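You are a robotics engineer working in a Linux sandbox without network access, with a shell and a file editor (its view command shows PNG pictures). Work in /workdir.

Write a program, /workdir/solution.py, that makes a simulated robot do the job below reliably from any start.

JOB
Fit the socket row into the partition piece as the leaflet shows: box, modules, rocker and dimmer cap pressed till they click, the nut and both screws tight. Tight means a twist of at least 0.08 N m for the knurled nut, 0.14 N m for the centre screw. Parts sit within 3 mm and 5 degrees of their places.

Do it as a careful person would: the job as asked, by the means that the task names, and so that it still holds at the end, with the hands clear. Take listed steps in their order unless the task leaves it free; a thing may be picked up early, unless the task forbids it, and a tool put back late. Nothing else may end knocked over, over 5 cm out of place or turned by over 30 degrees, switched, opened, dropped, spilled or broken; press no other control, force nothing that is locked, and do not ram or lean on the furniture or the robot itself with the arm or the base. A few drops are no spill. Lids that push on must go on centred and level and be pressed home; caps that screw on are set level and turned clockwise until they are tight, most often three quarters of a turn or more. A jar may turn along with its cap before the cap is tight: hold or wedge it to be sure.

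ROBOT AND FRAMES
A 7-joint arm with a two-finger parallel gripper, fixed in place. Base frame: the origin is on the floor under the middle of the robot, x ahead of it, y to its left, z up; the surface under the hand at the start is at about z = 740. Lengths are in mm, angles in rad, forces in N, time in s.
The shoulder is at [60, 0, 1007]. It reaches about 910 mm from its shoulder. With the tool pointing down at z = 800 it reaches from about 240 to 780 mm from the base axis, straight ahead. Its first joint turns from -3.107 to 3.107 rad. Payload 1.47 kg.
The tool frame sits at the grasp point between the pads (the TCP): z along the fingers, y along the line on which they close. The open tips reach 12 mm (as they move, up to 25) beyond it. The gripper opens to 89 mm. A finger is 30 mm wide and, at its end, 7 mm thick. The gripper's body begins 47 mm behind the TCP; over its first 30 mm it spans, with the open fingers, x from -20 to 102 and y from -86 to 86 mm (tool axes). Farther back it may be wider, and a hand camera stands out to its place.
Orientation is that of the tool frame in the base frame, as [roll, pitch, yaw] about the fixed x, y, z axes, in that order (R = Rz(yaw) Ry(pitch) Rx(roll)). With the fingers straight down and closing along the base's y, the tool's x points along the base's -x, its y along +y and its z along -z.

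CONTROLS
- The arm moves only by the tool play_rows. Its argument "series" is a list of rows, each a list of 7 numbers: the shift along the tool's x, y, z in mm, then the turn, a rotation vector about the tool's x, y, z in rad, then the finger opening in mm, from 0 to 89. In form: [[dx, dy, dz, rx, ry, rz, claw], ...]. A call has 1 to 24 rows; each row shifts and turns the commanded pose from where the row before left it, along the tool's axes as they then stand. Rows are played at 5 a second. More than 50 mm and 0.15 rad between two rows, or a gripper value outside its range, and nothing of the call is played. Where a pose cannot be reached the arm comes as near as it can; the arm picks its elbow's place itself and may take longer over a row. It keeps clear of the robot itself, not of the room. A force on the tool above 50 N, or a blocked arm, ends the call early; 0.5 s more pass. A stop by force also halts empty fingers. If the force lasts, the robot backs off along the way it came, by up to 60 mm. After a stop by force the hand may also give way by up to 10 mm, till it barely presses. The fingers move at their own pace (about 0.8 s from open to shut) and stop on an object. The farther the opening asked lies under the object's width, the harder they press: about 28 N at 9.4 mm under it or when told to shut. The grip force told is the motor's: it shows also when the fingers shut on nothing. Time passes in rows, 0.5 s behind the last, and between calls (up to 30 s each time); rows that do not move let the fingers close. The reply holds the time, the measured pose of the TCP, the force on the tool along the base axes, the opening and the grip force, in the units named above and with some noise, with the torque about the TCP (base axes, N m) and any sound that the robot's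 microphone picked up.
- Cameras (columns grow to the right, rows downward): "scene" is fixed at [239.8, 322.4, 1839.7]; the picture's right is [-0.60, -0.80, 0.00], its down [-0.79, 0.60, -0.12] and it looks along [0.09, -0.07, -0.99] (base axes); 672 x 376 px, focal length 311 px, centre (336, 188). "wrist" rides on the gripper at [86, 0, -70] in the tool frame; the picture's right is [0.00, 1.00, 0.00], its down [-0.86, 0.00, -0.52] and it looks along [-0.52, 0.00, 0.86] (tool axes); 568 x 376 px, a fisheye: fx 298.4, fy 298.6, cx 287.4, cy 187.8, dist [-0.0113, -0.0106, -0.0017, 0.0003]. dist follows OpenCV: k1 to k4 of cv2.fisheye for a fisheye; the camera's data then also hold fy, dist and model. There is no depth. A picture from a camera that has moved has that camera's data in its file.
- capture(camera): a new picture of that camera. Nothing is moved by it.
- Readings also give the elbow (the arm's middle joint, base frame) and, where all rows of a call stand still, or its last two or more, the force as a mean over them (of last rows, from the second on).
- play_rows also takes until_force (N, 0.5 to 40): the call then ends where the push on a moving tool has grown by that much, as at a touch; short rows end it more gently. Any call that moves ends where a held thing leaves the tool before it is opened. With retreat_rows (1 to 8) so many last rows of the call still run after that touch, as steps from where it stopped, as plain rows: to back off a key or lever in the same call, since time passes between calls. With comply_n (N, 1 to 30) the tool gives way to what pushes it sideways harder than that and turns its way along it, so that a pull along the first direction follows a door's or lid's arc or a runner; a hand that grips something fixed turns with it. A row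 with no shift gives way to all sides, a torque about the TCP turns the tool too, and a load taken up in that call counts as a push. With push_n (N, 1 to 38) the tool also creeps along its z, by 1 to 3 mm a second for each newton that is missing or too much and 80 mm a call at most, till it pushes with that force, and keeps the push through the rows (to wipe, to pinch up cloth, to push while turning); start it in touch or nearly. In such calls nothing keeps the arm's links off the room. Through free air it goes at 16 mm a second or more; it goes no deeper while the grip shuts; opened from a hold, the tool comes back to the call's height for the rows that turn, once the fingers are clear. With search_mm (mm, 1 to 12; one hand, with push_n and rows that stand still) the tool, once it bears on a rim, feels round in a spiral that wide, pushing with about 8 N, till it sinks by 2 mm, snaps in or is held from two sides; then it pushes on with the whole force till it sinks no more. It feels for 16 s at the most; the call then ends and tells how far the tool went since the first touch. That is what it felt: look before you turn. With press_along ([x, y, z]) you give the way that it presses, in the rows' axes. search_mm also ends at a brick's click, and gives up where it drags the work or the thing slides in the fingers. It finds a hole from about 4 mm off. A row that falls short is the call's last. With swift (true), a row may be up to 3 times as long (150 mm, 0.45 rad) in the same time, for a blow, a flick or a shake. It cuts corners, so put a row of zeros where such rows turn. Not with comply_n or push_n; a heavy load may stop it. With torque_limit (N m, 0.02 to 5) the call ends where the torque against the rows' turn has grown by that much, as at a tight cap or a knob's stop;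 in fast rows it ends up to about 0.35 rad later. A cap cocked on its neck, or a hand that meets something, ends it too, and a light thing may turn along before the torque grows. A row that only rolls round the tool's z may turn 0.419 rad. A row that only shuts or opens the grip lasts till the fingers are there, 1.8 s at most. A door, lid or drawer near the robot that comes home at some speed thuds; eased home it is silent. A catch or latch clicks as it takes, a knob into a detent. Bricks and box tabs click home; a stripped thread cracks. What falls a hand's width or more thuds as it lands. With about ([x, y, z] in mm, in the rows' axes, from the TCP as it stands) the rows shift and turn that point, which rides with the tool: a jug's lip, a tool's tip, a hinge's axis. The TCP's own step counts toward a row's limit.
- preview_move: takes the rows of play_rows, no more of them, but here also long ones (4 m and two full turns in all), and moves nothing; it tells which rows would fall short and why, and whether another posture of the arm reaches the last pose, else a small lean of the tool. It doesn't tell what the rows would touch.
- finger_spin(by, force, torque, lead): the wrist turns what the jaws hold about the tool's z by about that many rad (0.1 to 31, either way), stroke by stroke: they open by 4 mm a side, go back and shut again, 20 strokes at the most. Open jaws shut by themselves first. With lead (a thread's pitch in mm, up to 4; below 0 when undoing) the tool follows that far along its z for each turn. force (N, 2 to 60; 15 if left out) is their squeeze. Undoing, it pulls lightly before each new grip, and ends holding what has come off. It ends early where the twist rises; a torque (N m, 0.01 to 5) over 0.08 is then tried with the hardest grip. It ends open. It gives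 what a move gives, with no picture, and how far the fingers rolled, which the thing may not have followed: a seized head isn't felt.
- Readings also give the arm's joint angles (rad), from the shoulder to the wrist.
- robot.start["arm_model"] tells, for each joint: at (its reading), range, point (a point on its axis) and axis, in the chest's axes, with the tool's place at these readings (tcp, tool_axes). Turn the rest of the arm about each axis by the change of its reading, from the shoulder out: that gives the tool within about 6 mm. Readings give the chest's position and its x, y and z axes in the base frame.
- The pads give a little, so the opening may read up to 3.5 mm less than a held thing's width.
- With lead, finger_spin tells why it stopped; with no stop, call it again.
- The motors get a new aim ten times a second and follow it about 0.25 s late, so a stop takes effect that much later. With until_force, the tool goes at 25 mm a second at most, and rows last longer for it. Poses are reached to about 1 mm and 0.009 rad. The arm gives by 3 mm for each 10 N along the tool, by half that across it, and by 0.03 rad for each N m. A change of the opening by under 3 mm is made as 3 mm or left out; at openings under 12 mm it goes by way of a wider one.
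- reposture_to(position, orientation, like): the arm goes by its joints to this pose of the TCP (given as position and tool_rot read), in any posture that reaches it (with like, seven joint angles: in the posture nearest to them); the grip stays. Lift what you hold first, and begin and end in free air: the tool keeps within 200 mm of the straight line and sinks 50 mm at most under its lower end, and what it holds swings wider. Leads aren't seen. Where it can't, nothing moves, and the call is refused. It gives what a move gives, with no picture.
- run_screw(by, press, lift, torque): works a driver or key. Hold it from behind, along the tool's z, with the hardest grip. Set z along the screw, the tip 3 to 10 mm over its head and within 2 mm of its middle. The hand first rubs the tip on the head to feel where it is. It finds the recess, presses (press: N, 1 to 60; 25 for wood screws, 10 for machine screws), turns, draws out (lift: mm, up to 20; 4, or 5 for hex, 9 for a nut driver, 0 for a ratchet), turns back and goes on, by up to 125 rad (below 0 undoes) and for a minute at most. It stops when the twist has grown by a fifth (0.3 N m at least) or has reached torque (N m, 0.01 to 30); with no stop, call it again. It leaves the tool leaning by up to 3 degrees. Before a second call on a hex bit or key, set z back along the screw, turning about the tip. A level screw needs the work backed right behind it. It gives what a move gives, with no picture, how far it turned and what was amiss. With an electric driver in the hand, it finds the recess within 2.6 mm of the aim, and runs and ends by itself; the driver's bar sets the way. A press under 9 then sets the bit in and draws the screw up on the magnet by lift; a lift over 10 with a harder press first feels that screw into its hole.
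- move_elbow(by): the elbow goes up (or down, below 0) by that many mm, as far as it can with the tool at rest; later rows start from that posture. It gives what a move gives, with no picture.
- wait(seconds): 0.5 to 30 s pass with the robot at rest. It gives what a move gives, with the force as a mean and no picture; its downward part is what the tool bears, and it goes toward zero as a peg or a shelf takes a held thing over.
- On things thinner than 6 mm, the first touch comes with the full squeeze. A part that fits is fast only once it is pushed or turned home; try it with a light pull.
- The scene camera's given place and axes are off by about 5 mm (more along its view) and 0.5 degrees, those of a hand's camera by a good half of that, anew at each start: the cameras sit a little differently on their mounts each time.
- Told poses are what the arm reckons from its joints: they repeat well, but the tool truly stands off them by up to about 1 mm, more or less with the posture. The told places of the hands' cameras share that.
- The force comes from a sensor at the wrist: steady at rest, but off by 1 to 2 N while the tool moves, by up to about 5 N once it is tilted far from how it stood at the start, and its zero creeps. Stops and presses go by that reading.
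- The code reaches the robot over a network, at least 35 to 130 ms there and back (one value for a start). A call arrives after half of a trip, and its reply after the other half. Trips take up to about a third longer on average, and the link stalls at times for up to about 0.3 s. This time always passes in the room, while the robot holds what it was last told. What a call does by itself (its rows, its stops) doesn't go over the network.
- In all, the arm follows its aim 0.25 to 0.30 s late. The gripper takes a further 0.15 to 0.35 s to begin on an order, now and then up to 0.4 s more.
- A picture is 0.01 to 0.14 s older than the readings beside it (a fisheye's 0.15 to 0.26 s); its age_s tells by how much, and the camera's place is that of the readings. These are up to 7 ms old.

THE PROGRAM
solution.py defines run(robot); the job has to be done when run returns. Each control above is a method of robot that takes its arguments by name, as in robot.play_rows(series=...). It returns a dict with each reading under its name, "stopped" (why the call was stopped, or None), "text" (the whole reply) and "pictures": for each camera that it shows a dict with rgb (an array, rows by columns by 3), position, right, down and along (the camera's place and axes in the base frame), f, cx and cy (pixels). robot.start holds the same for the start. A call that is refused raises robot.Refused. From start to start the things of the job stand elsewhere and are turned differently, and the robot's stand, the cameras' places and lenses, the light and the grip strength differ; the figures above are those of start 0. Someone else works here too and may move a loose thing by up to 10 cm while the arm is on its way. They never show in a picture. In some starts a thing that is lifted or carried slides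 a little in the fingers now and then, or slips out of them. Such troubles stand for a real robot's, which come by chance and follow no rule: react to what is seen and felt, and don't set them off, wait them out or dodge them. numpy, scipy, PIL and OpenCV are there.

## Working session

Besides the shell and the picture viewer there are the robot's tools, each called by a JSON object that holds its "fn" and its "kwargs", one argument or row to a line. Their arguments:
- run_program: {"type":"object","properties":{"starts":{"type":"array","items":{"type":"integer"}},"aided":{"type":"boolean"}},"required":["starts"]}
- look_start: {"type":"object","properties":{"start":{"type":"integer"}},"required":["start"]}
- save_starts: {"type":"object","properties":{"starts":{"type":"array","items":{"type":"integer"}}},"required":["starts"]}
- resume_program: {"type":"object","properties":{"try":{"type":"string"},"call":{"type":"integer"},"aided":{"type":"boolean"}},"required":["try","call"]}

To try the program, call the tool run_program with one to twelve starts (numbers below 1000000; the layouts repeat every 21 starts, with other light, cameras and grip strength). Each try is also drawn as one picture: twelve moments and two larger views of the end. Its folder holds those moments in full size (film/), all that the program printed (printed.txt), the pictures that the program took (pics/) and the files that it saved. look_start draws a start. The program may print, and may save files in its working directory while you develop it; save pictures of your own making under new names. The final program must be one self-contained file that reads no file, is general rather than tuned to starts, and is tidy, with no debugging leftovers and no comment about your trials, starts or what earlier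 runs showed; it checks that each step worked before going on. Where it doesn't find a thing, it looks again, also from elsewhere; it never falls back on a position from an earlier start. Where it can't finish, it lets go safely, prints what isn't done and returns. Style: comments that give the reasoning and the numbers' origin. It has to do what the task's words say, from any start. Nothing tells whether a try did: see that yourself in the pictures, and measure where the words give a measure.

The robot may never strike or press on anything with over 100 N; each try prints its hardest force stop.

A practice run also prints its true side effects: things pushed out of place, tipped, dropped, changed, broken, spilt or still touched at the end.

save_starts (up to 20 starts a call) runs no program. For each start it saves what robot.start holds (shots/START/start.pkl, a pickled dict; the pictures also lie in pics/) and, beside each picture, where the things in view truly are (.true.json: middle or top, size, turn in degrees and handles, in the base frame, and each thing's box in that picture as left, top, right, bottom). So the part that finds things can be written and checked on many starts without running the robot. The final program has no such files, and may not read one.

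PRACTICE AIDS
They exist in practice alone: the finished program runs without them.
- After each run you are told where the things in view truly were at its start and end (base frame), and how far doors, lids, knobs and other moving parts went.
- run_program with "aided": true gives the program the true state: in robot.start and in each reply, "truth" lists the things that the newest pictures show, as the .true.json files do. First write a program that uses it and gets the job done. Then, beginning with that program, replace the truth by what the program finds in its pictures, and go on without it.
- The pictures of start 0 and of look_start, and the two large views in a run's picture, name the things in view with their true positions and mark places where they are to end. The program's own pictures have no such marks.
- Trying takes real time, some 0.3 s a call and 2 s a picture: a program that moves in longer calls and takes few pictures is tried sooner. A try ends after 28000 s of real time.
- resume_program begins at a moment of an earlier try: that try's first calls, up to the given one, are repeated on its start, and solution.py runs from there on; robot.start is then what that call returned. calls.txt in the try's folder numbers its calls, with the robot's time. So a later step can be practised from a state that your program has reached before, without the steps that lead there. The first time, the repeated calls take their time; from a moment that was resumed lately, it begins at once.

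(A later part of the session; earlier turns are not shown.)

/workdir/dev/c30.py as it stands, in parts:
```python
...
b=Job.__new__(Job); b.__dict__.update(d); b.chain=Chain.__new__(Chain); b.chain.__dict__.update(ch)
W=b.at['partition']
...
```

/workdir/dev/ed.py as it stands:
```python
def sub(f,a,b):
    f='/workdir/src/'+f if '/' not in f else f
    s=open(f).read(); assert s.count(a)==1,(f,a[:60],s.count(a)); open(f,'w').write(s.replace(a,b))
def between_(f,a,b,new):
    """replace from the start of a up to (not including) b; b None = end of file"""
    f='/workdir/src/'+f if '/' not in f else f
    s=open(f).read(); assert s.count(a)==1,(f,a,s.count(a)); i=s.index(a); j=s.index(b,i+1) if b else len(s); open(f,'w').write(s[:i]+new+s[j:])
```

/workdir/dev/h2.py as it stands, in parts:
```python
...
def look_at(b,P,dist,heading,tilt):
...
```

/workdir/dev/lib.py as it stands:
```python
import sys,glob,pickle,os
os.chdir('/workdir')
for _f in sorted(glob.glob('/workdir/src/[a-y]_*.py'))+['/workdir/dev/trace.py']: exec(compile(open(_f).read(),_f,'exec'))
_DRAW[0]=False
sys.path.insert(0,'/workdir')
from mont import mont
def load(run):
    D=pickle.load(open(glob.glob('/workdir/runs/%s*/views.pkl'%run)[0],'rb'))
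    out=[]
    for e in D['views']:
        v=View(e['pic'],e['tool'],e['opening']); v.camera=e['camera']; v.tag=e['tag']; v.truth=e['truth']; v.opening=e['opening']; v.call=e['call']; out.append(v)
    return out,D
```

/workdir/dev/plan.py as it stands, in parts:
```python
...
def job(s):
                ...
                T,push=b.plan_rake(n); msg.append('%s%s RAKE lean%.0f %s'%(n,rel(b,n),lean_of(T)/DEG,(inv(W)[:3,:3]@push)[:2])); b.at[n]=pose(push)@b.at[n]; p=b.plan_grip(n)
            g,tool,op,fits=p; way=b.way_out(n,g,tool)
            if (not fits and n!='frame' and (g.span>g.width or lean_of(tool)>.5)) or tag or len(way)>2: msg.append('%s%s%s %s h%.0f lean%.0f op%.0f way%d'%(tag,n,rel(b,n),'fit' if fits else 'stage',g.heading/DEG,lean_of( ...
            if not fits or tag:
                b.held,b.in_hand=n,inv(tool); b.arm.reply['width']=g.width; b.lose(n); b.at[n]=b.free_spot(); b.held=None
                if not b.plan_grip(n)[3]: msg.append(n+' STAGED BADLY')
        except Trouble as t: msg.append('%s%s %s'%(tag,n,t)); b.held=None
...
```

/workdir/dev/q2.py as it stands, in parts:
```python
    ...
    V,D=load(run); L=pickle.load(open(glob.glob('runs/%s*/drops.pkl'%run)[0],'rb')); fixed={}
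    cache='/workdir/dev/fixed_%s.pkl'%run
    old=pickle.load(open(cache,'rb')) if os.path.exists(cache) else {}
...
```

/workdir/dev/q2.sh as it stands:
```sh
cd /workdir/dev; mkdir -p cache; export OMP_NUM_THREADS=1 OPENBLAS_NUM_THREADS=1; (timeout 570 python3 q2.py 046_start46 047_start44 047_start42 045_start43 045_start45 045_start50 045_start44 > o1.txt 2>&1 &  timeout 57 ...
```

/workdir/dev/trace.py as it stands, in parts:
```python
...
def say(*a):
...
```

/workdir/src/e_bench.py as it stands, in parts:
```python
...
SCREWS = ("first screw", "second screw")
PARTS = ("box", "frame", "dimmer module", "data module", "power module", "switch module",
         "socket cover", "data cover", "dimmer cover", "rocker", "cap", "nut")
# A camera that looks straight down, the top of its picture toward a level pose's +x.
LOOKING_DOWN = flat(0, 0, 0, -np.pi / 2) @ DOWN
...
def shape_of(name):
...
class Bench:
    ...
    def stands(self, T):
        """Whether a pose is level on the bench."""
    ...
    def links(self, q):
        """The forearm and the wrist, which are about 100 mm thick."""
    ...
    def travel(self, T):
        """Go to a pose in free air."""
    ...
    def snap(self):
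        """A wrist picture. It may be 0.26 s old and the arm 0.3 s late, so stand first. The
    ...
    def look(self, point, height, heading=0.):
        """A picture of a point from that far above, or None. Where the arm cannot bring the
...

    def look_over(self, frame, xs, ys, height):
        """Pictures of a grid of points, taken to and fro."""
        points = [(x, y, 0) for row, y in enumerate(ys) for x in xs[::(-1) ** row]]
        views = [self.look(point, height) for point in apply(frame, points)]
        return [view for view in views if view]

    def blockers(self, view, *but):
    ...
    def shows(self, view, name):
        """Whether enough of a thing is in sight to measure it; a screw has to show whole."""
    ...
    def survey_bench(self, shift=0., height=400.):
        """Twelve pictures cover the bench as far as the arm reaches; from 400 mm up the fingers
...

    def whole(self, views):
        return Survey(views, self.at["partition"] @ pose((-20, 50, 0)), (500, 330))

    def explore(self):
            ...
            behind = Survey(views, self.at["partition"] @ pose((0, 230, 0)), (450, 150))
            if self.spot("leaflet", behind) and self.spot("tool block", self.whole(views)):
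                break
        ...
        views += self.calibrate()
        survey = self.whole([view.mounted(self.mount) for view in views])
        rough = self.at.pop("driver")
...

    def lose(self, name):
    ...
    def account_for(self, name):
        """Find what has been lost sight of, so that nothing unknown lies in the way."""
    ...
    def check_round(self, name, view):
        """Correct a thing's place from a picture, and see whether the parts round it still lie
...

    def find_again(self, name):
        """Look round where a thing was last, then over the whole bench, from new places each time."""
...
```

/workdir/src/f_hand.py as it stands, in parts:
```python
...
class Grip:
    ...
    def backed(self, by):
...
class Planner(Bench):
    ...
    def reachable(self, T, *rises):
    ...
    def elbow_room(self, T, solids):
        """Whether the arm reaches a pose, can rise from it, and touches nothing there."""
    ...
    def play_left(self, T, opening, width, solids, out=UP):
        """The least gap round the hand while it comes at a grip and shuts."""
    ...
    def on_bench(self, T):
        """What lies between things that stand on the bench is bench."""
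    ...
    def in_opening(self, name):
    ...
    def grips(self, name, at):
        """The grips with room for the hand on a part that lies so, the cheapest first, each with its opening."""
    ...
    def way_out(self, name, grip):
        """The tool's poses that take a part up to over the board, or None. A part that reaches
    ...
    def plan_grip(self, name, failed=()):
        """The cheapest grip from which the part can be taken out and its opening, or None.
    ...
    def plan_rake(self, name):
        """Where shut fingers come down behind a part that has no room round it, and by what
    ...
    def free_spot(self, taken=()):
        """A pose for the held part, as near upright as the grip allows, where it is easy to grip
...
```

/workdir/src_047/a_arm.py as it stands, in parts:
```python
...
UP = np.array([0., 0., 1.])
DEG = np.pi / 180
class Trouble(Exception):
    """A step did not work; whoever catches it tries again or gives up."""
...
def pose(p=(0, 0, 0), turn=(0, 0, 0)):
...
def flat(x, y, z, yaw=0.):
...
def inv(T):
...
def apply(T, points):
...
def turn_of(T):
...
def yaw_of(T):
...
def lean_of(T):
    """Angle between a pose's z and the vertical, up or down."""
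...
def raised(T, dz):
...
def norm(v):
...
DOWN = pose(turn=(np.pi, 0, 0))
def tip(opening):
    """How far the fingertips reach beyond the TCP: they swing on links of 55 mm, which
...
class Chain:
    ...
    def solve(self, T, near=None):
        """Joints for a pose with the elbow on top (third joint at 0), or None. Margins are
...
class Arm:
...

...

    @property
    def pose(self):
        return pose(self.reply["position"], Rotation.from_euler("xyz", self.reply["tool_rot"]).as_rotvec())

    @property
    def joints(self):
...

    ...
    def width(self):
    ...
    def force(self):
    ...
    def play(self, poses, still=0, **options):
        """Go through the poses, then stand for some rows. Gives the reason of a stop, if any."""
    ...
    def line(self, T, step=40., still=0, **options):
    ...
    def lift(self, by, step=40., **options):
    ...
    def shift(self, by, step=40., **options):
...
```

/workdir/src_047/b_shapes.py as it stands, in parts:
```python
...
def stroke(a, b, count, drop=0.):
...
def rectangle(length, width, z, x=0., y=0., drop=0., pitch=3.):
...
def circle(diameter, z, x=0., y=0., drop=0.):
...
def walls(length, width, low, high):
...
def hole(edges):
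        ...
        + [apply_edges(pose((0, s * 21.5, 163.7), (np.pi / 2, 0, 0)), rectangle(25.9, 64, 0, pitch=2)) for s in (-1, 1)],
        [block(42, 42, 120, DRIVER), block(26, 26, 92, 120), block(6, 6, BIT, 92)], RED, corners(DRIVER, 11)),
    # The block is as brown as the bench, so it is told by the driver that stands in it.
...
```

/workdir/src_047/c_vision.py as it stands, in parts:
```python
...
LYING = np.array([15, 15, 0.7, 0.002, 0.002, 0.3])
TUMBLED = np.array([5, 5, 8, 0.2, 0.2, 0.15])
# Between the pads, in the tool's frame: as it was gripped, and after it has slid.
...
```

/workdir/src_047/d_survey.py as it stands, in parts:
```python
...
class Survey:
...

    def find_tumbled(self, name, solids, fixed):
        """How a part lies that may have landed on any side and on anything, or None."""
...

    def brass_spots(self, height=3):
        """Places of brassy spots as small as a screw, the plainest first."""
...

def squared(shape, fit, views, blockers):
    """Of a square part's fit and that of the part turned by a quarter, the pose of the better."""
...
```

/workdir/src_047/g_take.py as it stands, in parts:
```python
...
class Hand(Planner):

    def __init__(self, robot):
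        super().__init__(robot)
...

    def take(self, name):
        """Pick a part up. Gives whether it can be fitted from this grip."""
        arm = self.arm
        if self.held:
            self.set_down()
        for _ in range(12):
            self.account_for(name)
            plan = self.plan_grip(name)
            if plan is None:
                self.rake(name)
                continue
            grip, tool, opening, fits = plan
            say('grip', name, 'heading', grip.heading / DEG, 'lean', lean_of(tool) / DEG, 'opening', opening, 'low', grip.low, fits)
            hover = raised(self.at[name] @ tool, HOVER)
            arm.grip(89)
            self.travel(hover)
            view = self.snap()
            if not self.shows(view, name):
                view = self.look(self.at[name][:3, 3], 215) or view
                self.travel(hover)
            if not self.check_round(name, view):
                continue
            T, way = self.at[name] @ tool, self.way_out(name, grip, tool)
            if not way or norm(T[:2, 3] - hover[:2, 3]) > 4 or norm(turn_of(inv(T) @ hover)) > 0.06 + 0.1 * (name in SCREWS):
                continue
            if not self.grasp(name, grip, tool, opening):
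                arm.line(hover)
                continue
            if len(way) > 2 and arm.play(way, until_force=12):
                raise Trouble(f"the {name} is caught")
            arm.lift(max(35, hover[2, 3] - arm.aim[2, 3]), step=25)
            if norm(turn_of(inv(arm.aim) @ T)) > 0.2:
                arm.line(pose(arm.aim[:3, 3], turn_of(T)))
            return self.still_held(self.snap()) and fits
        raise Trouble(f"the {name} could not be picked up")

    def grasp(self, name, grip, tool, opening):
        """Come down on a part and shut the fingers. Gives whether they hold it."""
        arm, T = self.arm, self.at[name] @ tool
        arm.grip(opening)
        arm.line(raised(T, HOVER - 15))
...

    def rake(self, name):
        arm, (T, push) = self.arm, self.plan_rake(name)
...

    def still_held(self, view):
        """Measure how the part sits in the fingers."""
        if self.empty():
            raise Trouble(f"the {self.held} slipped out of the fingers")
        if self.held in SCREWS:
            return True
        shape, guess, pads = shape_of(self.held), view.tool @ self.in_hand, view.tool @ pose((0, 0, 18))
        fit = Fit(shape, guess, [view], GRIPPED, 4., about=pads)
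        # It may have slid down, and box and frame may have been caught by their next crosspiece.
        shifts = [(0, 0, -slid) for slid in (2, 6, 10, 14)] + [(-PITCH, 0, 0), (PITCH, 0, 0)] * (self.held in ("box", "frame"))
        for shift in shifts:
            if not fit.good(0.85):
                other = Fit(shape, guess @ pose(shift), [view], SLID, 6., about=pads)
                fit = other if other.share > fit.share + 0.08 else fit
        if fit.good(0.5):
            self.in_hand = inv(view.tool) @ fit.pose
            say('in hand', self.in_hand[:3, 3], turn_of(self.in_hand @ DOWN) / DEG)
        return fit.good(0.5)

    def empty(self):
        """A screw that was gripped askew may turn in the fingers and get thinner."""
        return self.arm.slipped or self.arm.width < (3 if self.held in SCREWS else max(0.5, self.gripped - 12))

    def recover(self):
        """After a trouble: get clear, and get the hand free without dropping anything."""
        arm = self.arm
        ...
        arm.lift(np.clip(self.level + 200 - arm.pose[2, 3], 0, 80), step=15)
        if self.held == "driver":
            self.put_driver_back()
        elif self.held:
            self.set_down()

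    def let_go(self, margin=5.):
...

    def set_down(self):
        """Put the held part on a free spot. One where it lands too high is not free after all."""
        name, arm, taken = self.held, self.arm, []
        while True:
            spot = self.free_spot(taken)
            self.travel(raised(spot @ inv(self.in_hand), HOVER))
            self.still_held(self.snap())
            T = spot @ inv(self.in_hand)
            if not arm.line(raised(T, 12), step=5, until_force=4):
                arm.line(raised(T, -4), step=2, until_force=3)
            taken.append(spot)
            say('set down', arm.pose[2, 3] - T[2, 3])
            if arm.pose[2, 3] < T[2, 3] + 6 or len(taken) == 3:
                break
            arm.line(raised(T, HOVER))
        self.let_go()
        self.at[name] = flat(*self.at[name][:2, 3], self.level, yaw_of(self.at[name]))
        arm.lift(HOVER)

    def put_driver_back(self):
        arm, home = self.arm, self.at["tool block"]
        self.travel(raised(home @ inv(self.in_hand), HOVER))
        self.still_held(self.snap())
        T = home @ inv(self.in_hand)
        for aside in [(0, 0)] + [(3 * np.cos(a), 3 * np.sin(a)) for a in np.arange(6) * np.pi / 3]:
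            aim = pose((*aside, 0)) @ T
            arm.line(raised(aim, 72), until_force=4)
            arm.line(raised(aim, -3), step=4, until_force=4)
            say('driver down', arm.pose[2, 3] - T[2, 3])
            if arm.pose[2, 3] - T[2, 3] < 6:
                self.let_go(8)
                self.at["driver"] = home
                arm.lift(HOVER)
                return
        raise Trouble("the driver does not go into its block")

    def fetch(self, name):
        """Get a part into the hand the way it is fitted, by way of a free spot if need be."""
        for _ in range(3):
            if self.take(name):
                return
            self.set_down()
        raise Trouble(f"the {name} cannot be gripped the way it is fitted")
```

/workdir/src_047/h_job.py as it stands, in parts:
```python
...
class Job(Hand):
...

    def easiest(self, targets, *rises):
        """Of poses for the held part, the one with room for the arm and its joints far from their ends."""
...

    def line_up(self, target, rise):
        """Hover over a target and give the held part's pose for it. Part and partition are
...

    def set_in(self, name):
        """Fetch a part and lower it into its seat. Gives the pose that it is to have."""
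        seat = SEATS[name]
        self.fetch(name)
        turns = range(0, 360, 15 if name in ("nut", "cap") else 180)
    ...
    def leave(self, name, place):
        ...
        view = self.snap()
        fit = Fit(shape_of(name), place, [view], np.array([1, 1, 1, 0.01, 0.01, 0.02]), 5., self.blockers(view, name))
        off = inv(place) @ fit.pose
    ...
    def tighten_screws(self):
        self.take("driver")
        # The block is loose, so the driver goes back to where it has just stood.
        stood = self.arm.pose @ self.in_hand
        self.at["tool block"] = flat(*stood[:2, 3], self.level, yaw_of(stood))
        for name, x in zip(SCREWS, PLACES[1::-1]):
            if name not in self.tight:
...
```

```bash
cd /workdir && cat > /tmp/e2.py <<'E'
import sys; sys.path.insert(0,'/workdir/dev')
from ed import *
between_('g_take.py','    def __init__(self, robot):','    def rake(self','''    def take(self, name):
        """Pick a part up. Gives whether it can be fitted from this grip."""
        arm, failed = self.arm, []
        if self.held:
            self.set_down()
        for _ in range(12):
            self.account_for(name)
            plan = self.plan_grip(name, failed)
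            if plan is None:
                self.rake(name)
                continue
            grip, opening = plan
            say('grip', name, 'heading', yaw_of(grip.tool) / DEG, 'lean', lean_of(self.at[name] @ grip.tool) / DEG, 'opening', opening, 'tool', grip.tool[:3, 3], grip.width, grip.fits, 'cost', grip.cost)
            hover = raised(self.at[name] @ grip.backed(NEAR), HOVER - NEAR)
            planned = self.at[name] @ grip.tool
            arm.grip(89)
            self.travel(hover)
            view = self.snap()
            if not self.shows(view, name):
                view = self.look(self.at[name][:3, 3], 215) or view
                self.travel(hover)
            if not self.check_round(name, view):
                continue
            T, way = self.at[name] @ grip.tool, self.way_out(name, grip)
            if not way or norm((T - planned)[:2, 3]) > 4 or norm(turn_of(inv(T) @ planned)) > 0.06 + 0.1 * (name in SCREWS):
                continue
            if not self.grasp(name, grip, opening):
                failed.append(grip.tool)
                arm.line(self.at[name] @ grip.backed(NEAR), step=15)
                arm.line(hover)
                if not self.stands(self.at[name]):
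                    self.lose(name)
                continue
            if len(way) > 2 and arm.play(way, until_force=12):
                raise Trouble(f"the {name} is caught")
            arm.lift(max(35, T[2, 3] + HOVER - arm.aim[2, 3]), step=25)
            if norm(turn_of(inv(arm.aim) @ T)) > 0.2:
                arm.line(pose(arm.aim[:3, 3], turn_of(T)))
            return self.still_held(self.snap()) and grip.fits
        raise Trouble(f"the {name} could not be picked up")

    def grasp(self, name, grip, opening):
        """Come at a part and shut the fingers. Gives whether they hold it."""
        arm, at, T = self.arm, self.at[name], self.at[name] @ grip.tool
        arm.grip(opening)
        arm.line(raised(at @ grip.backed(NEAR), HOVER - NEAR - 15))
        # Fingers that are to end on the bench beside a screw feel for it, which also tells its height.
        feel = name in SCREWS
        if grip.out is UP or not arm.line(at @ grip.backed(NEAR), step=6, until_force=6):
            arm.line(raised(T, 4 * feel), step=6, until_force=6)
        if feel and arm.pose[2, 3] < T[2, 3] + 5.5:
            arm.line(raised(T, -1.8), step=2, still=1)
            T = raised(T, np.clip(arm.pose[2, 3] - T[2, 3], -2, 2))
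        if arm.pose[2, 3] > T[2, 3] + (1.5 if grip.out is UP else 3):
            return False
        arm.grip(0)
        # The pads give, so the opening reads up to 3.5 mm less than the width.
        if not max(0.5, grip.width - 4.5) < arm.width < grip.span + 2.5:
            say('bad width', arm.width)
            arm.grip(opening)
            return False
        # The pads centre and square the part; along them it stays as it lay.
        off = inv(arm.pose) @ T
        self.in_hand = pose(off[:3, 3] * (1, 0, 1), turn_of(off) * (0, 1, 0)) @ inv(grip.tool) @ flat(0, 0, 0, grip.skew)
        self.held, self.grip, self.gripped = name, grip, arm.width
        del self.at[name]
        return True

''')
between_('g_take.py','    def still_held(','    def empty(','''    def still_held(self, view):
        """Measure how the part sits in the fingers."""
        if self.empty():
            raise Trouble(f"the {self.held} slipped out of the fingers")
        if self.held in SCREWS:
            return True
        shape, pads = shape_of(self.held), view.tool @ pose((0, 0, 18))
        fit = Fit(shape, view.tool @ self.in_hand, [view], GRIPPED, 4., about=pads)
        # It may have slid down, or have been pushed along the pads just before they shut; box
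        # and frame may have been caught by their next crosspiece.
        shifts = [pose((0, 0, slid)) for slid in (2, 6, 10, 14)] + [pose((along, 0, 0)) for along in (-8, 8, -16, 16)]
        guesses = [shift @ self.in_hand for shift in shifts]
        guesses += [self.in_hand @ pose((x, 0, 0)) for x in (-PITCH, PITCH) if self.held in ("box", "frame")]
        for guess in guesses:
            if not fit.good(0.85):
                other = Fit(shape, view.tool @ guess, [view], SLID, 6., about=pads)
                fit = other if other.share > fit.share + 0.08 else fit
        if fit.good(0.5):
            self.in_hand = inv(view.tool) @ fit.pose
            say('in hand', self.in_hand[:3, 3], turn_of(self.in_hand @ DOWN) / DEG)
        # A part that hangs far from how it was to be gripped is no longer fitted from this grip.
        off = self.in_hand @ self.grip.tool
        return fit.good(0.5) and abs(off[0, 3]) < 9 and lean_of(off) < (20 if self.held == "driver" else 8) * DEG

''')
between_('g_take.py','    def set_down(','    def put_driver_back(','''    def set_down(self):
        """Put the held part on a free spot. One where it lands too high is not free after all."""
        name, arm, taken = self.held, self.arm, []
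        while True:
            spot = self.free_spot(taken)
            self.travel(raised(spot @ inv(self.in_hand), HOVER))
            self.still_held(self.snap())
            T = spot @ inv(self.in_hand)
            if not arm.line(raised(T, 12), step=5, until_force=4):
                arm.line(raised(T, -4), step=2, until_force=3)
            taken.append(spot)
            say('set down', arm.pose[2, 3] - T[2, 3], 'roll', np.arccos(spot[2, 2]) / DEG, 'lean', lean_of(T) / DEG)
            if arm.pose[2, 3] < T[2, 3] + 6 or len(taken) == 3:
                break
            arm.line(raised(T, HOVER))
        self.let_go(5 if self.grip.out is UP else 8)
        self.withdraw(spot)
        self.at[name] = flat(*self.at[name][:2, 3], self.level, yaw_of(self.at[name]))
        if not self.stands(spot):
            self.lose(name)

    def withdraw(self, at):
        """Take the open hand from a part that has been put down so."""
        self.arm.shift(NEAR * at[:3, :3] @ self.grip.out, step=20 if self.grip.out is UP else 8)
        self.arm.lift(HOVER - NEAR)

''')
between_('g_take.py','    def put_driver_back(',None,'''    def put_driver_back(self):
        """Turned as it stood, if the arm reaches that from this grip."""
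        arm, solids = self.arm, self.solids()
        homes = [self.at["tool block"] @ flat(0, 0, 0, turn * DEG) for turn in (0, 180, 90, -90, 45, -45, 135, -135)]
        home = next((home for home in homes if self.elbow_room(home @ inv(self.in_hand), solids)
                     and self.play_left(home @ inv(self.in_hand), 60, 42, solids) > 0), homes[0])
        self.travel(raised(home @ inv(self.in_hand), HOVER))
        self.still_held(self.snap())
        T = home @ inv(self.in_hand)
        for aside in [(0, 0)] + [(r * np.cos(a), r * np.sin(a)) for r in (3, 6) for a in np.arange(2 * r) * np.pi / r]:
            aim = pose((*aside, 0)) @ T
            arm.line(raised(aim, 72), until_force=4)
            arm.line(raised(aim, -3), step=4, until_force=4)
            say('driver down', arm.pose[2, 3] - T[2, 3])
            if arm.pose[2, 3] - T[2, 3] < 10:
                self.let_go(8)
                self.at["driver"] = home
                self.withdraw(home)
                return
            arm.line(raised(aim, 72), step=10)
        raise Trouble("the driver does not go into its block")

    def fetch(self, name):
        """Get a part into the hand the way it is fitted, by way of a free spot if need be. One
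        that lies upside down takes two moves to be righted."""
        for _ in range(6):
            if self.take(name):
                return
            self.set_down()
        raise Trouble(f"the {name} cannot be gripped the way it is fitted")
''')
sub('g_take.py','''        if self.held == "driver":
            self.put_driver_back()
        elif self.held:
            self.set_down()
''','''        if self.held:
            self.set_down()
''')
sub('g_take.py','''        name, arm, taken = self.held, self.arm, []
        while True:''','''        name, arm, taken = self.held, self.arm, []
        if name == "driver":
            return self.put_driver_back()
        while True:''')
sub('h_job.py','''        self.take("driver")
        # The block is loose, so the driver goes back to where it has just stood.
        stood = self.arm.pose @ self.in_hand
        self.at["tool block"] = flat(*stood[:2, 3], self.level, yaw_of(stood))
''','''        self.fetch("driver")
''')
sub('g_take.py','''        self.held, self.grip, self.gripped = name, grip, arm.width
''','''        self.held, self.grip, self.gripped = name, grip, arm.width
        if name == "driver" and self.stands(at):
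            # The block is loose, so the driver goes back to where it has just stood.
            stood = arm.pose @ self.in_hand
            self.at["tool block"] = flat(*stood[:2, 3], self.level, yaw_of(stood))
''')
E
python3 /tmp/e2.py; grep -n "stood\|in hand" runs/045_start46/trace.txt | sed -n 1,80p | awk '{print}' | cut -c1-100 | tail -22
```

```text
634:in hand [-0.01  0.16 30.13] [ 0.77  0.91 90.49]
641:in hand [-0.14  0.16 30.33] [ 1.01  1.18 90.66]
773:in hand [128.21   2.63 154.42] [31.3  31.54 86.34]
779:in hand [128.25   2.46 154.38] [31.32 31.52 86.33]
802:in hand [128.27   0.3  154.24] [31.39 31.29 86.01]
827:in hand [129.56   0.87 152.22] [31.67 31.87 86.18]
850:in hand [-11.26  -0.22  25.3 ] [ -0.01 -23.75  -0.06]
855:in hand [-11.64   0.45  25.51] [ -0.02 -23.68  -0.13]
876:in hand [-0.9  -0.05 23.03] [-0.04  0.31  0.44]
882:in hand [-0.48 -0.08 23.16] [-0.    0.5   0.35]
895:in hand [ 0.27  0.02 29.29] [-0.04  0.63  0.48]
904:in hand [-0.01 -0.01 29.21] [-0.06  0.61  0.54]
933:in hand [ 0.16  0.16 22.94] [ 0.06  0.13 90.29]
938:in hand [ 0.17  0.09 22.92] [ 0.06  0.15 90.4 ]
951:in hand [ 0.11  0.15 28.03] [ 0.18  0.23 90.5 ]
958:in hand [ 0.09  0.13 28.08] [ 0.21  0.23 90.55]
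985:in hand [-0.65  0.1  25.83] [-0.01 -0.04 45.  ]
994:in hand [-0.64  0.1  25.8 ] [-0.01 -0.05 45.  ]
1006:in hand [-0.77 -0.05 25.75] [-0.03 -0.06 45.  ]
1034:in hand [-0.22  0.13 28.4 ] [  0.02  -0.01 120.  ]
1039:in hand [-0.    0.13 28.23] [  0.02  -0.03 120.  ]
1047:in hand [ 0.12  0.12 28.11] [  0.02  -0.05 120.  ]
```

```bash
cd /workdir && cat > /tmp/e3.py <<'E'
import sys; sys.path.insert(0,'/workdir/dev')
from ed import *
between_('d_survey.py','    def find_tumbled(','    def brass_spots(','')
sub('d_survey.py','''def squared(shape, fit, views, blockers):''','''class Search:
    """Weighs guesses at how a part lies that may have landed on any side and on anything. Of
    the solids that may bear it, the fixed ones cannot have given way."""

    def __init__(self, shape, level, solids, fixed):
        self.shape, self.level, self.solids = shape.tumbled, level, solids
        # Thin pins may stick through a part's hole.
        self.fixed = fixed[np.median(np.linalg.norm(fixed[:, :3, :3], axis=1), axis=1) > 5.5]

    def judged(self, survey, guess, reach):
        fit = Fit(self.shape, guess, survey.nearest(guess), TUMBLED, reach, self.fixed)
        own = fit.pose @ self.shape.solids
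        floats = min(clearance(own, self.solids), lowest(own) - self.level)
        sunk = -min(clearance(own, self.fixed), lowest(own) - self.level)
        # Grain and stray edges give a strength of 0.2 anywhere; more samples above that tell more.
        evidence = (fit.strength - 0.2) * np.sqrt(fit.count / (2 * len(self.shape.edges)))
        fit.merit = evidence - 0.2 * survey.off_colour(self.shape, fit.pose) - 0.02 * max(floats - 1, sunk - 1, 0)
        return fit

    def polished(self, survey, guess):
        """Close parallel edges catch a fit, so it is shaken: tipped, raised and turned over."""
        fit, height = self.judged(survey, guess, 5.), self.shape.height
        shakes = [pose(turn=sign * 0.12 * axis) for sign in (-1, 1) for axis in np.eye(3)[:2]] + [pose(5 * UP), pose(-5 * UP)]
        for _ in range(3):
            before, middle = fit.merit, pose(apply(fit.pose, (0, 0, height / 2)))
            guesses = [middle @ shake @ inv(middle) @ fit.pose for shake in shakes]
            guesses += [fit.pose @ pose((0, 0, height), (np.pi, 0, 0)), fit.pose @ flat(0, 0, 0, np.pi / 2)]
            fit = max([fit] + [self.judged(survey, guess, 4.) for guess in guesses], key=lambda fit: fit.merit)
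            if fit.merit < before + 0.01:
                break
        return fit

    def likeliest(self, survey):
        guesses = (T for T in survey.tumbled_matches(self.shape) if clearance(T @ self.shape.solids, self.fixed) > -12)
        fits = sorted((self.judged(survey, T, 7.) for T in islice(guesses, 20)), key=lambda fit: -fit.merit)
        return sorted((self.polished(survey, fit.pose) for fit in fits[:5]), key=lambda fit: -fit.merit)


def squared(shape, fit, views, blockers):''')
between_('e_bench.py','    def find_again(',None,'''    def search(self, name, views, frame, half):
        """Look for a lost part in these pictures, then closely at the likeliest places. Gives whether it is found."""
        shape, known = shape_of(name), [(shape_of(other), T) for other, T in self.at.items()]
        survey = Survey(views, frame, half, np.clip(shape.length / 20, 1.5, 3.5))
        if name in SCREWS or not views:
            return self.spot(name, survey)
        search = Search(shape, self.level, self.solids(), self.solids(*set(self.at) - self.fitted - {"partition"}))
        survey.cover(self.at["leaflet"] @ SHAPES["leaflet"].solids, known)
        seen, best = [], None
        for guess in search.likeliest(survey):
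            middle = apply(guess.pose, (0, 0, shape.height / 2))
            say('guess', name, 'merit %.2f' % guess.merit, middle, 'tilt %.0f' % (np.arccos(guess.pose[2, 2]) / DEG))
            if guess.merit < 0.03 or (best and best.merit > SURE):
                break
            close = next((close for close in seen if norm((middle - close.frame[:3, 3])[:2]) < 40), None)
            if close is None:
                # Pictures from three sides give the height.
                self.at[name], around = guess.pose, flat(*middle[:2], self.level)
                views = self.look_at(apply(around, circle(130, 0)[::57, :3]), middle[2] - self.level + 230)
                del self.at[name]
                close = Survey(views, around, (9, 9))
                close.cover((), known)
                seen.append(close)
            if close.views:
                fit = search.polished(close, guess.pose)
                say('close', 'merit %.2f' % fit.merit, 'share %.2f' % fit.share, apply(fit.pose, (0, 0, shape.height / 2)), 'tilt %.0f' % (np.arccos(fit.pose[2, 2]) / DEG))
                if fit.merit > (best.merit if best else LIKELY):
                    best, views = fit, close.views
        if best:
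            self.at[name] = self.settled(name, best.pose, views)
        return best is not None

    def settled(self, name, T, views):
        """A part that is about upright on the bench stands on it. The nut is alike from both sides."""
        shape = shape_of(name)
        if name == "nut" and T[2, 2] < 0:
            T = T @ pose((0, 0, shape.height), (np.pi, 0, 0))
        middle = apply(T, (0, 0, shape.height / 2))
        if T[2, 2] > np.cos(6 * DEG) and middle[2] < self.level + shape.height / 2 + 2.5 and name != "driver":
            return Fit(shape, flat(*middle[:2], self.level, yaw_of(T)), views, LYING, 3., self.solids()).pose
        return raised(T, max(0, self.level - lowest(T @ shape.solids)))

    def find_again(self, name):
        """Look round where a thing was last, then over the whole bench, from new places each time."""
        self.arm.grip(89)
        if name in self.last:
            frame = flat(*self.last.pop(name)[:2, 3], self.level, yaw_of(self.at["partition"]))
            views = self.look_over(frame, (-70, 70), (-70, 70), 330) + self.look_over(frame, [0], [0], 330)
            if self.search(name, views, frame, (240, 240)):
                return
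        for shift, height in ((30, 400), (-40, 330)):
            if self.search(name, self.survey_bench(shift, height), *self.whole):
                return
        raise Trouble(f"the {name} is not found")
''')
sub('e_bench.py','''        points = [(x, y, 0) for row, y in enumerate(ys) for x in xs[::(-1) ** row]]
        views = [self.look(point, height) for point in apply(frame, points)]
        return [view for view in views if view]
''','''        return self.look_at(apply(frame, [(x, y, 0) for row, y in enumerate(ys) for x in xs[::(-1) ** row]]), height)
''')
sub('e_bench.py','''    def look_over(self''','''    def look_at(self, points, height):
        return [view for view in (self.look(point, height) for point in points) if view]

    def look_over(self''')
sub('e_bench.py','''    def whole(self, views):
        return Survey(views, self.at["partition"] @ pose((-20, 50, 0)), (500, 330))
''','''    @property
    def whole(self):
        """The middle and the half sizes of the bench, as far as it is searched."""
        return self.at["partition"] @ pose((-20, 50, 0)), (500, 330)
''')
sub('e_bench.py','self.spot("tool block", self.whole(views))','self.spot("tool block", Survey(views, *self.whole))')
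sub('e_bench.py','survey = self.whole([view.mounted(self.mount) for view in views])','survey = Survey([view.mounted(self.mount) for view in views], *self.whole)')
sub('e_bench.py','''# A camera that looks straight down''','''LIKELY, SURE = 0.15, 0.35         # merits of a lost part's pose in close pictures
# A camera that looks straight down''')
E
python3 /tmp/e3.py; sed -i 's/b.way_out(n,g,tool)/b.way_out(n,g)/; s/g,tool,op,fits=p;/g,op=p; tool,fits=g.tool,g.fits;/; s/g.heading\/DEG/yaw_of(tool)\/DEG/; s/b.plan_grip(n)\[3\]/b.plan_grip(n)[0].fits/; s/b.held,b.in_hand=n,inv(tool);/b.held,b.in_hand,b.grip,b.gripped=n,inv(tool),g,g.width;/' dev/plan.py; cd dev && time python3 plan.py 1 6 9 11 2>&1 | cut -c1-600
```

```text
1 13s *cap(20,9,-40°) fit h135 lean0 op52 way2; power module(208,-37,-74°) fit h90 lean0 op62 way5
6 32s rocker(-81,-3,77°) RAKE lean30 [45.  0.]; *rocker(-36,-3,77°) stage h15 lean0 op75 way2; *first screw(25,-8,45°) stage h30 lean0 op23 way2
9 38s *cap(-3,11,-72°) fit h165 lean0 op52 way2; second screw(129,-1,-33°) RAKE lean40 [-70.  -0.]; *second screw(59,-1,-33°) stage h135 lean0 op31 way2
11 14s *dimmer module(102,-1,92°) stage h0 lean0 op26 way47
real	1m39.179s
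user	1m35.507s
sys	0m0.487s
```

```bash
cd /workdir && grep -n -E "capture|^grip driver" runs/045_start46/trace.txt | awk '/grip driver/{p=1} p' | head -8; cat dev/lastv.py
```

```text
751:grip driver heading 90.0 lean 40.00000000000001 opening 58.0 low 172 True
756:  #491 capture 87 None
758:grip driver heading 90.0 lean 40.00000000000001 opening 58.0 low 172 True
762:  #495 capture 88 None
770:  #502 capture 89 driver
777:  #506 capture 90 driver
800:  #523 capture 91 driver
825:  #542 capture 92 driver
from lib import *
# lastv.py out run:index ...   montage of saved views
ims=[];lab=[]
for a in sys.argv[1:]:
    run,idx=a.split(':'); V,D=load(run)
    for i in idx.split(','): ims.append(V[int(i)].data['rgb'][...,::-1].copy()); lab.append(run+':'+i)
mont(ims,2 if len(ims)<=4 else 3,'v/a.png',1.0,lab)
```

```bash
cd /workdir/dev && python3 lastv.py 045_start46:88,89,91,5
```

```text
(no output)
```

View /workdir/v/a.png

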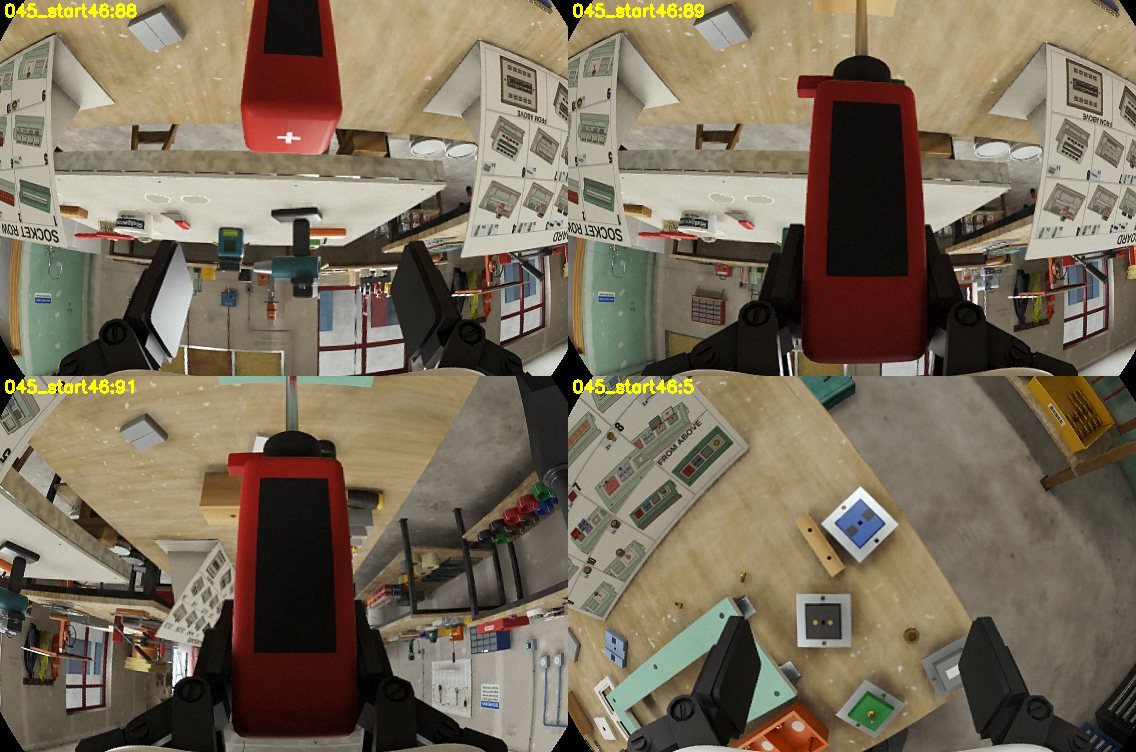

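```bash
cd /workdir/dev && cat > s1.py <<'E'
from lib import *
import re,collections
order=["box","power module","data module","switch module","dimmer module","frame","socket cover","data cover","rocker","dimmer cover","nut","cap"]
res=collections.defaultdict(list)
for run in ['045_start42','045_start46','045_start51','045_start52','045_start44','045_start48','045_start53']:
    V,D=load(run); st={}
    for n in order:
        f=glob.glob('runs/%s/state_the_%s.pkl'%(run,n.replace(' ','_')))
        if f: st[n]=pickle.load(open(f[0],'rb'))
    for i,n in enumerate(order):
        if n not in st: continue
        d,_,_,_,call=st[n]; W=d['at']['partition']
        v=max([v for v in V if v.call<=call],key=lambda v:v.call); v.meter(W)
        for m,full in ((n,1),(order[(i+1)%12],0)):
            if m=='box' and not full: continue
            sol=np.concatenate([T@shape_of(k).solids for k,T in d['at'].items() if k!=m])
            sol=Search(SHAPES[m],0,sol,sol).fixed
            P=W@SEATS[m].pose; f=Fit(SHAPES[m],P,[v],np.array([1,1,1,.01,.01,.02]),3.,sol)
            S=Survey([v],P,(9,9))
            res[m,full].append('%.2f/%.2f/%.2f'%(f.share,f.strength,S.off_colour(SHAPES[m],P)))
for k in sorted(res,key=lambda k:(order.index(k[0]),k[1])): print('%-14s %d'%k,' '.join(res[k]))
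E
python3 s1.py
```

```text
box            1 0.98/0.77/0.10 1.00/0.80/0.13 0.99/0.75/0.08 0.99/0.79/0.11 0.97/0.75/0.12 0.98/0.78/0.12 0.98/0.79/0.10
power module   0 0.41/0.33/2.92 0.46/0.35/2.74 0.35/0.30/2.72 0.45/0.35/2.91 0.47/0.34/2.66 0.42/0.33/2.80 0.45/0.35/2.88
power module   1 0.99/0.79/0.02 0.99/0.84/0.04 0.98/0.78/0.03 0.98/0.85/0.26 0.97/0.76/0.03 0.96/0.80/0.05 0.99/0.82/0.03
data module    0 0.34/0.26/1.52 0.38/0.28/1.60 0.34/0.25/1.52 0.53/0.40/1.34 0.34/0.25/1.55 0.39/0.29/1.60 0.42/0.31/1.55
data module    1 0.89/0.76/0.35 0.90/0.79/0.33 0.90/0.73/0.34 0.98/0.82/0.36 0.97/0.76/0.09 0.97/0.79/0.12 0.95/0.78/0.10
switch module  0 0.50/0.42/1.83 0.54/0.32/1.73 0.58/0.44/1.82 0.55/0.44/1.84 0.42/0.34/2.36 0.40/0.30/2.44 0.38/0.27/2.44
switch module  1 0.96/0.80/0.10 1.00/0.84/0.09 0.96/0.79/0.08 0.91/0.77/0.10 0.86/0.73/0.09 0.99/0.79/0.05 0.91/0.79/0.09
dimmer module  0 0.67/0.55/1.31 0.58/0.44/1.30 0.66/0.50/1.34 0.72/0.54/1.31 0.69/0.50/1.32 0.65/0.50/1.56 0.67/0.50/1.31
dimmer module  1 0.93/0.79/0.40 0.97/0.86/0.38 0.88/0.73/0.39 1.00/0.86/0.40 0.99/0.84/0.40 0.85/0.75/0.36 0.91/0.78/0.40
frame          0 0.36/0.22/0.06 0.45/0.30/0.08 0.31/0.21/0.12 0.40/0.28/0.10 0.40/0.25/0.09 0.49/0.30/0.09 0.55/0.32/0.10
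frame          1 0.92/0.77/0.08 0.93/0.79/0.09 0.91/0.71/0.07 0.89/0.73/0.10 0.90/0.73/0.07 1.00/0.82/0.08 0.93/0.79/0.10
socket cover   0 0.54/0.43/10.25 0.57/0.46/10.25 0.59/0.43/10.25 0.39/0.28/10.25 0.54/0.42/10.25 0.58/0.47/10.25 0.42/0.30/10.25
socket cover   1 1.00/0.75/0.05 1.00/0.77/0.20 1.00/0.72/0.27 1.00/0.74/0.28 0.98/0.73/0.22 1.00/0.75/0.24 1.00/0.78/0.07
data cover     0 0.44/0.28/0.18 0.44/0.25/0.31 0.11/0.07/0.32 0.17/0.09/0.37 0.28/0.19/0.30 0.29/0.17/0.32 0.40/0.26/0.16
data cover     1 0.88/0.66/0.02 0.89/0.73/0.02 0.89/0.65/0.10 0.97/0.72/0.16 0.87/0.68/0.03 0.93/0.74/0.02 0.94/0.75/0.03
rocker         0 0.41/0.30/0.16 0.77/0.45/0.15 0.76/0.63/0.12 0.76/0.65/0.18 0.41/0.30/0.12 0.60/0.47/0.16 0.63/0.49/0.13
rocker         1 0.87/0.61/0.05 0.93/0.65/0.06 1.00/0.70/0.06 1.00/0.71/0.06 0.97/0.67/0.07 0.84/0.63/0.03 0.94/0.63/0.04
dimmer cover   0 0.90/0.74/0.83 0.96/0.81/1.41 0.92/0.73/1.40 0.57/0.48/0.84 0.88/0.75/1.37 0.90/0.73/0.93 0.64/0.50/0.83
dimmer cover   1 0.91/0.51/0.04 0.92/0.62/0.03 0.92/0.55/0.02 0.96/0.60/0.05
nut            0 0.27/0.21/0.98 0.39/0.24/0.96 0.22/0.19/1.01 0.24/0.19/0.92
nut            1 0.97/0.77/0.42 0.92/0.79/0.42 0.87/0.72/0.38 0.92/0.76/0.46
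cap            0 0.15/0.09/0.82 0.35/0.16/0.79 0.23/0.11/0.83 0.18/0.10/0.77
cap            1 0.99/0.84/0.51 1.00/0.87/0.50 1.00/0.82/0.53 1.00/0.88/0.46
```

```bash
cd /workdir && cat > /tmp/e4.py <<'E'
import sys; sys.path.insert(0,'/workdir/dev')
from ed import *
sub('h_job.py','''    def set_in(self, name):
        """Fetch a part and lower it into its seat. Gives the pose that it is to have."""
        seat = SEATS[name]
''','''    def dropped_in(self, name, place):
        """Whether a part that slipped over its seat lies in it. An empty seat may show much the
        same outline, so the colour has to agree too."""
        arm, shape = self.arm, shape_of(name)
        if name not in self.last or name == "nut" or norm((self.last[name] - place)[:2, 3]) > 50:
            return False
        hovers = [raised(place @ flat(0, 0, 0, heading * DEG) @ DOWN, shape.height + HOVER) for heading in ALONG]
        arm.grip(89)
        self.travel(max(hovers, key=self.ease))
        view = self.snap().meter(self.at["partition"])
        fit = Fit(shape, place, [view], SEATED, 3., self.solids())
        say('dropped in?', fit.share, Survey([view], place, (9, 9)).off_colour(shape, place))
        return fit.good(0.8) and Survey([view], place, (9, 9)).off_colour(shape, place) < 0.6

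    def set_in(self, name):
        """Fetch a part and lower it into its seat. Gives the pose that it is to have."""
        seat = SEATS[name]
        if self.dropped_in(name, self.at["partition"] @ seat.pose):
            del self.last[name]
            return self.at["partition"] @ seat.pose
''')
between_('h_job.py','    def easiest(','    def line_up(','''    def ease(self, T, *rises):
        """A pose of the tool is the easier, the more room the arm has and the farther its joints are from their ends."""
        if not self.reachable(T, *rises):
            return -np.inf
        q = self.chain.solve(T)
        return min(0, clearance(self.links(q), self.solids()) - 10) - abs(q[6]) - abs(q[3] - 1.8)

    def easiest(self, targets, *rises):
        """Of poses for the held part in the partition's frame."""
        return max(targets, key=lambda target: self.ease(self.at["partition"] @ target @ inv(self.in_hand), *rises))

''')
sub('h_job.py','''np.array([1, 1, 1, 0.01, 0.01, 0.02]), 5.''','SEATED, 5.')
sub('c_vision.py','''TUMBLED = np''','''SEATED = np.array([1, 1, 1, 0.01, 0.01, 0.02])
TUMBLED = np''')
sub('h_job.py','''        arm.grip(opening)
        arm.line(raised(T, -8), step=2, until_force=5)
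''','''        arm.grip(opening)
        self.rest = arm.force[2]
        arm.line(raised(T, -8), step=2, until_force=5)
''')
sub('b_shapes.py','''block(6, 6, BIT, 92)], RED, corners(DRIVER, 11)),''','''block(6, 6, BIT, 92)], RED, corners(DRIVER - 12, 11),
        [walls(40, 40, 120, DRIVER), rectangle(40, 40, DRIVER), stroke((0, 0, BIT), (0, 0, 92), 20)]),''')
E
python3 /tmp/e4.py; cd dev; cat >> c30.py <<'E'
b.arm=type('A',(),dict(width=89))
_c=clearance
T=b.at['nut']; solids=b.solids('nut'); own=T@SHAPES['nut'].solids
for L in (45,70,100):
  push=L*W[:3,0]*-1
  print(L,clearance(np.concatenate([pose(push*s)@own for s in np.linspace(0,1,6)]),solids),next(b.grips('nut',pose(.8*push)@T),None))
try: print(b.plan_rake('nut'))
except Trouble as e: print(e)
E
python3 c30.py | grep -E "nut|^[0-9]|room"
```

```text
nut [107.16  15.14  -0.84] 0
0
45 14.358075017047149 (<lib.Grip object at 0x7fabb631f5d0>, np.float64(37.0))
70 14.35807501704713 (<lib.Grip object at 0x7fabb631f5d0>, np.float64(37.0))
100 14.35807501704713 (<lib.Grip object at 0x7fabb631f5d0>, np.float64(37.0))
there is no room to grip the nut
```

```bash
cd /workdir && cat > /tmp/e5.py <<'E'
import sys; sys.path.insert(0,'/workdir/dev')
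from ed import *
between_('f_hand.py','    def plan_rake(','    def free_spot(','''    def plan_rake(self, name):
        """Where shut fingers come down behind a part that has no room round it, and by what
        they push it to where it has. They lean over the part so as to reach under the board;
        where even so they cannot get behind it, they come down on top and drag it."""
        T, solids = self.at[name], self.solids(name)
        own = T @ shape_of(name).solids
        least = min(1, clearance(own, solids)) - 0.1
        strokes = []
        for length, heading in product((45, 70, 100), range(0, 360, 30)):
            ahead = flat(*own[:, :2, 3].mean(0), self.level, yaw_of(self.at["partition"]) + heading * DEG)
            push = length * ahead[:3, 0]
            if clearance(np.concatenate([pose(push * share) @ own for share in np.linspace(0, 1, 6)]), solids) > least \\
                    and self.on_bench(pose(push) @ T) and next(self.grips(name, pose(0.8 * push) @ T), None):
                strokes.append((ahead, push))
        for short, aside, (ahead, push) in product((0, 4, 8, 12, 16), (0, 6, -6, 11, -11), strokes):
            tool = self.behind(own, solids, ahead @ pose((0, aside, 0)), push, short)
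            if tool is not None:
                return tool, push
        raise Trouble(f"there is no room to grip the {name}")

    def behind(self, own, solids, ahead, push, short):
        """The pose of shut fingers, so far short of a part's back, that leaves the most room for a push."""
        best, widest, shut = None, 1., hand(0)
        for lean, side in product((0, 12, 24, 30, 35, 40), (90, -90)):
            tool = ahead @ pose(turn=(0, lean * DEG, 0)) @ flat(0, 0, 0, side * DEG) @ DOWN @ pose((0, 0, -tip(0)))
            tool = raised(tool, self.level + 1.5 - lowest(tool @ shut))
            while clearance(tool @ shut, own, 3.) < 2:
                tool = pose(-ahead[:3, 0]) @ tool
            tool = pose(short * ahead[:3, 0]) @ tool
            stroke = [tool @ pose((0, 0, -back)) for back in range(0, 120, 10)] + [pose(push * share) @ tool for share in (0.5, 1)]
            gap = clearance(np.concatenate([P @ shut for P in stroke]), solids, 4.)
            if gap > widest and all(self.reachable(P) for P in (tool, *stroke[-3:])):
                best, widest = tool, gap
        return best

''')
E
python3 /tmp/e5.py; cd dev; cat > c31.py <<'E'
from plan import *
# coverage of the opening for small parts
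for n in ('nut','cap','first screw'):
  for y in (0,8,15,22,30,36):
    row=[]
    for x in (0,80,107,120,130,140,155):
        b=job(2); W=b.at['partition']
        for k in list(b.at):
            if k!='partition' and k in (*PARTS,*SCREWS) and b.in_opening(k): del b.at[k]
        b.at[n]=W@flat(x,y,0,0.5)
        if clearance(b.at[n]@shape_of(n).solids,b.solids(n))<0: row.append('   .   '); continue
        t=time.time()
        if b.plan_grip(n): row.append(' grip  '); continue
        try:
            T,push=b.plan_rake(n); row.append('r%2.0f/%2.0fs'%(lean_of(T)/DEG,time.time()-t))
        except Trouble: row.append('NO /%2.0fs'%(time.time()-t))
    print(n,y,' '.join(row),flush=True)
E
timeout 570 python3 c31.py
```

```text
nut 0  grip    grip   r35/20s r40/30s NO /34s NO /38s NO /51s
nut 8  grip    grip   r35/12s r40/22s NO /23s NO /34s NO /42s
nut 15  grip    grip   r35/25s r40/36s NO /39s NO /33s NO /62s
```

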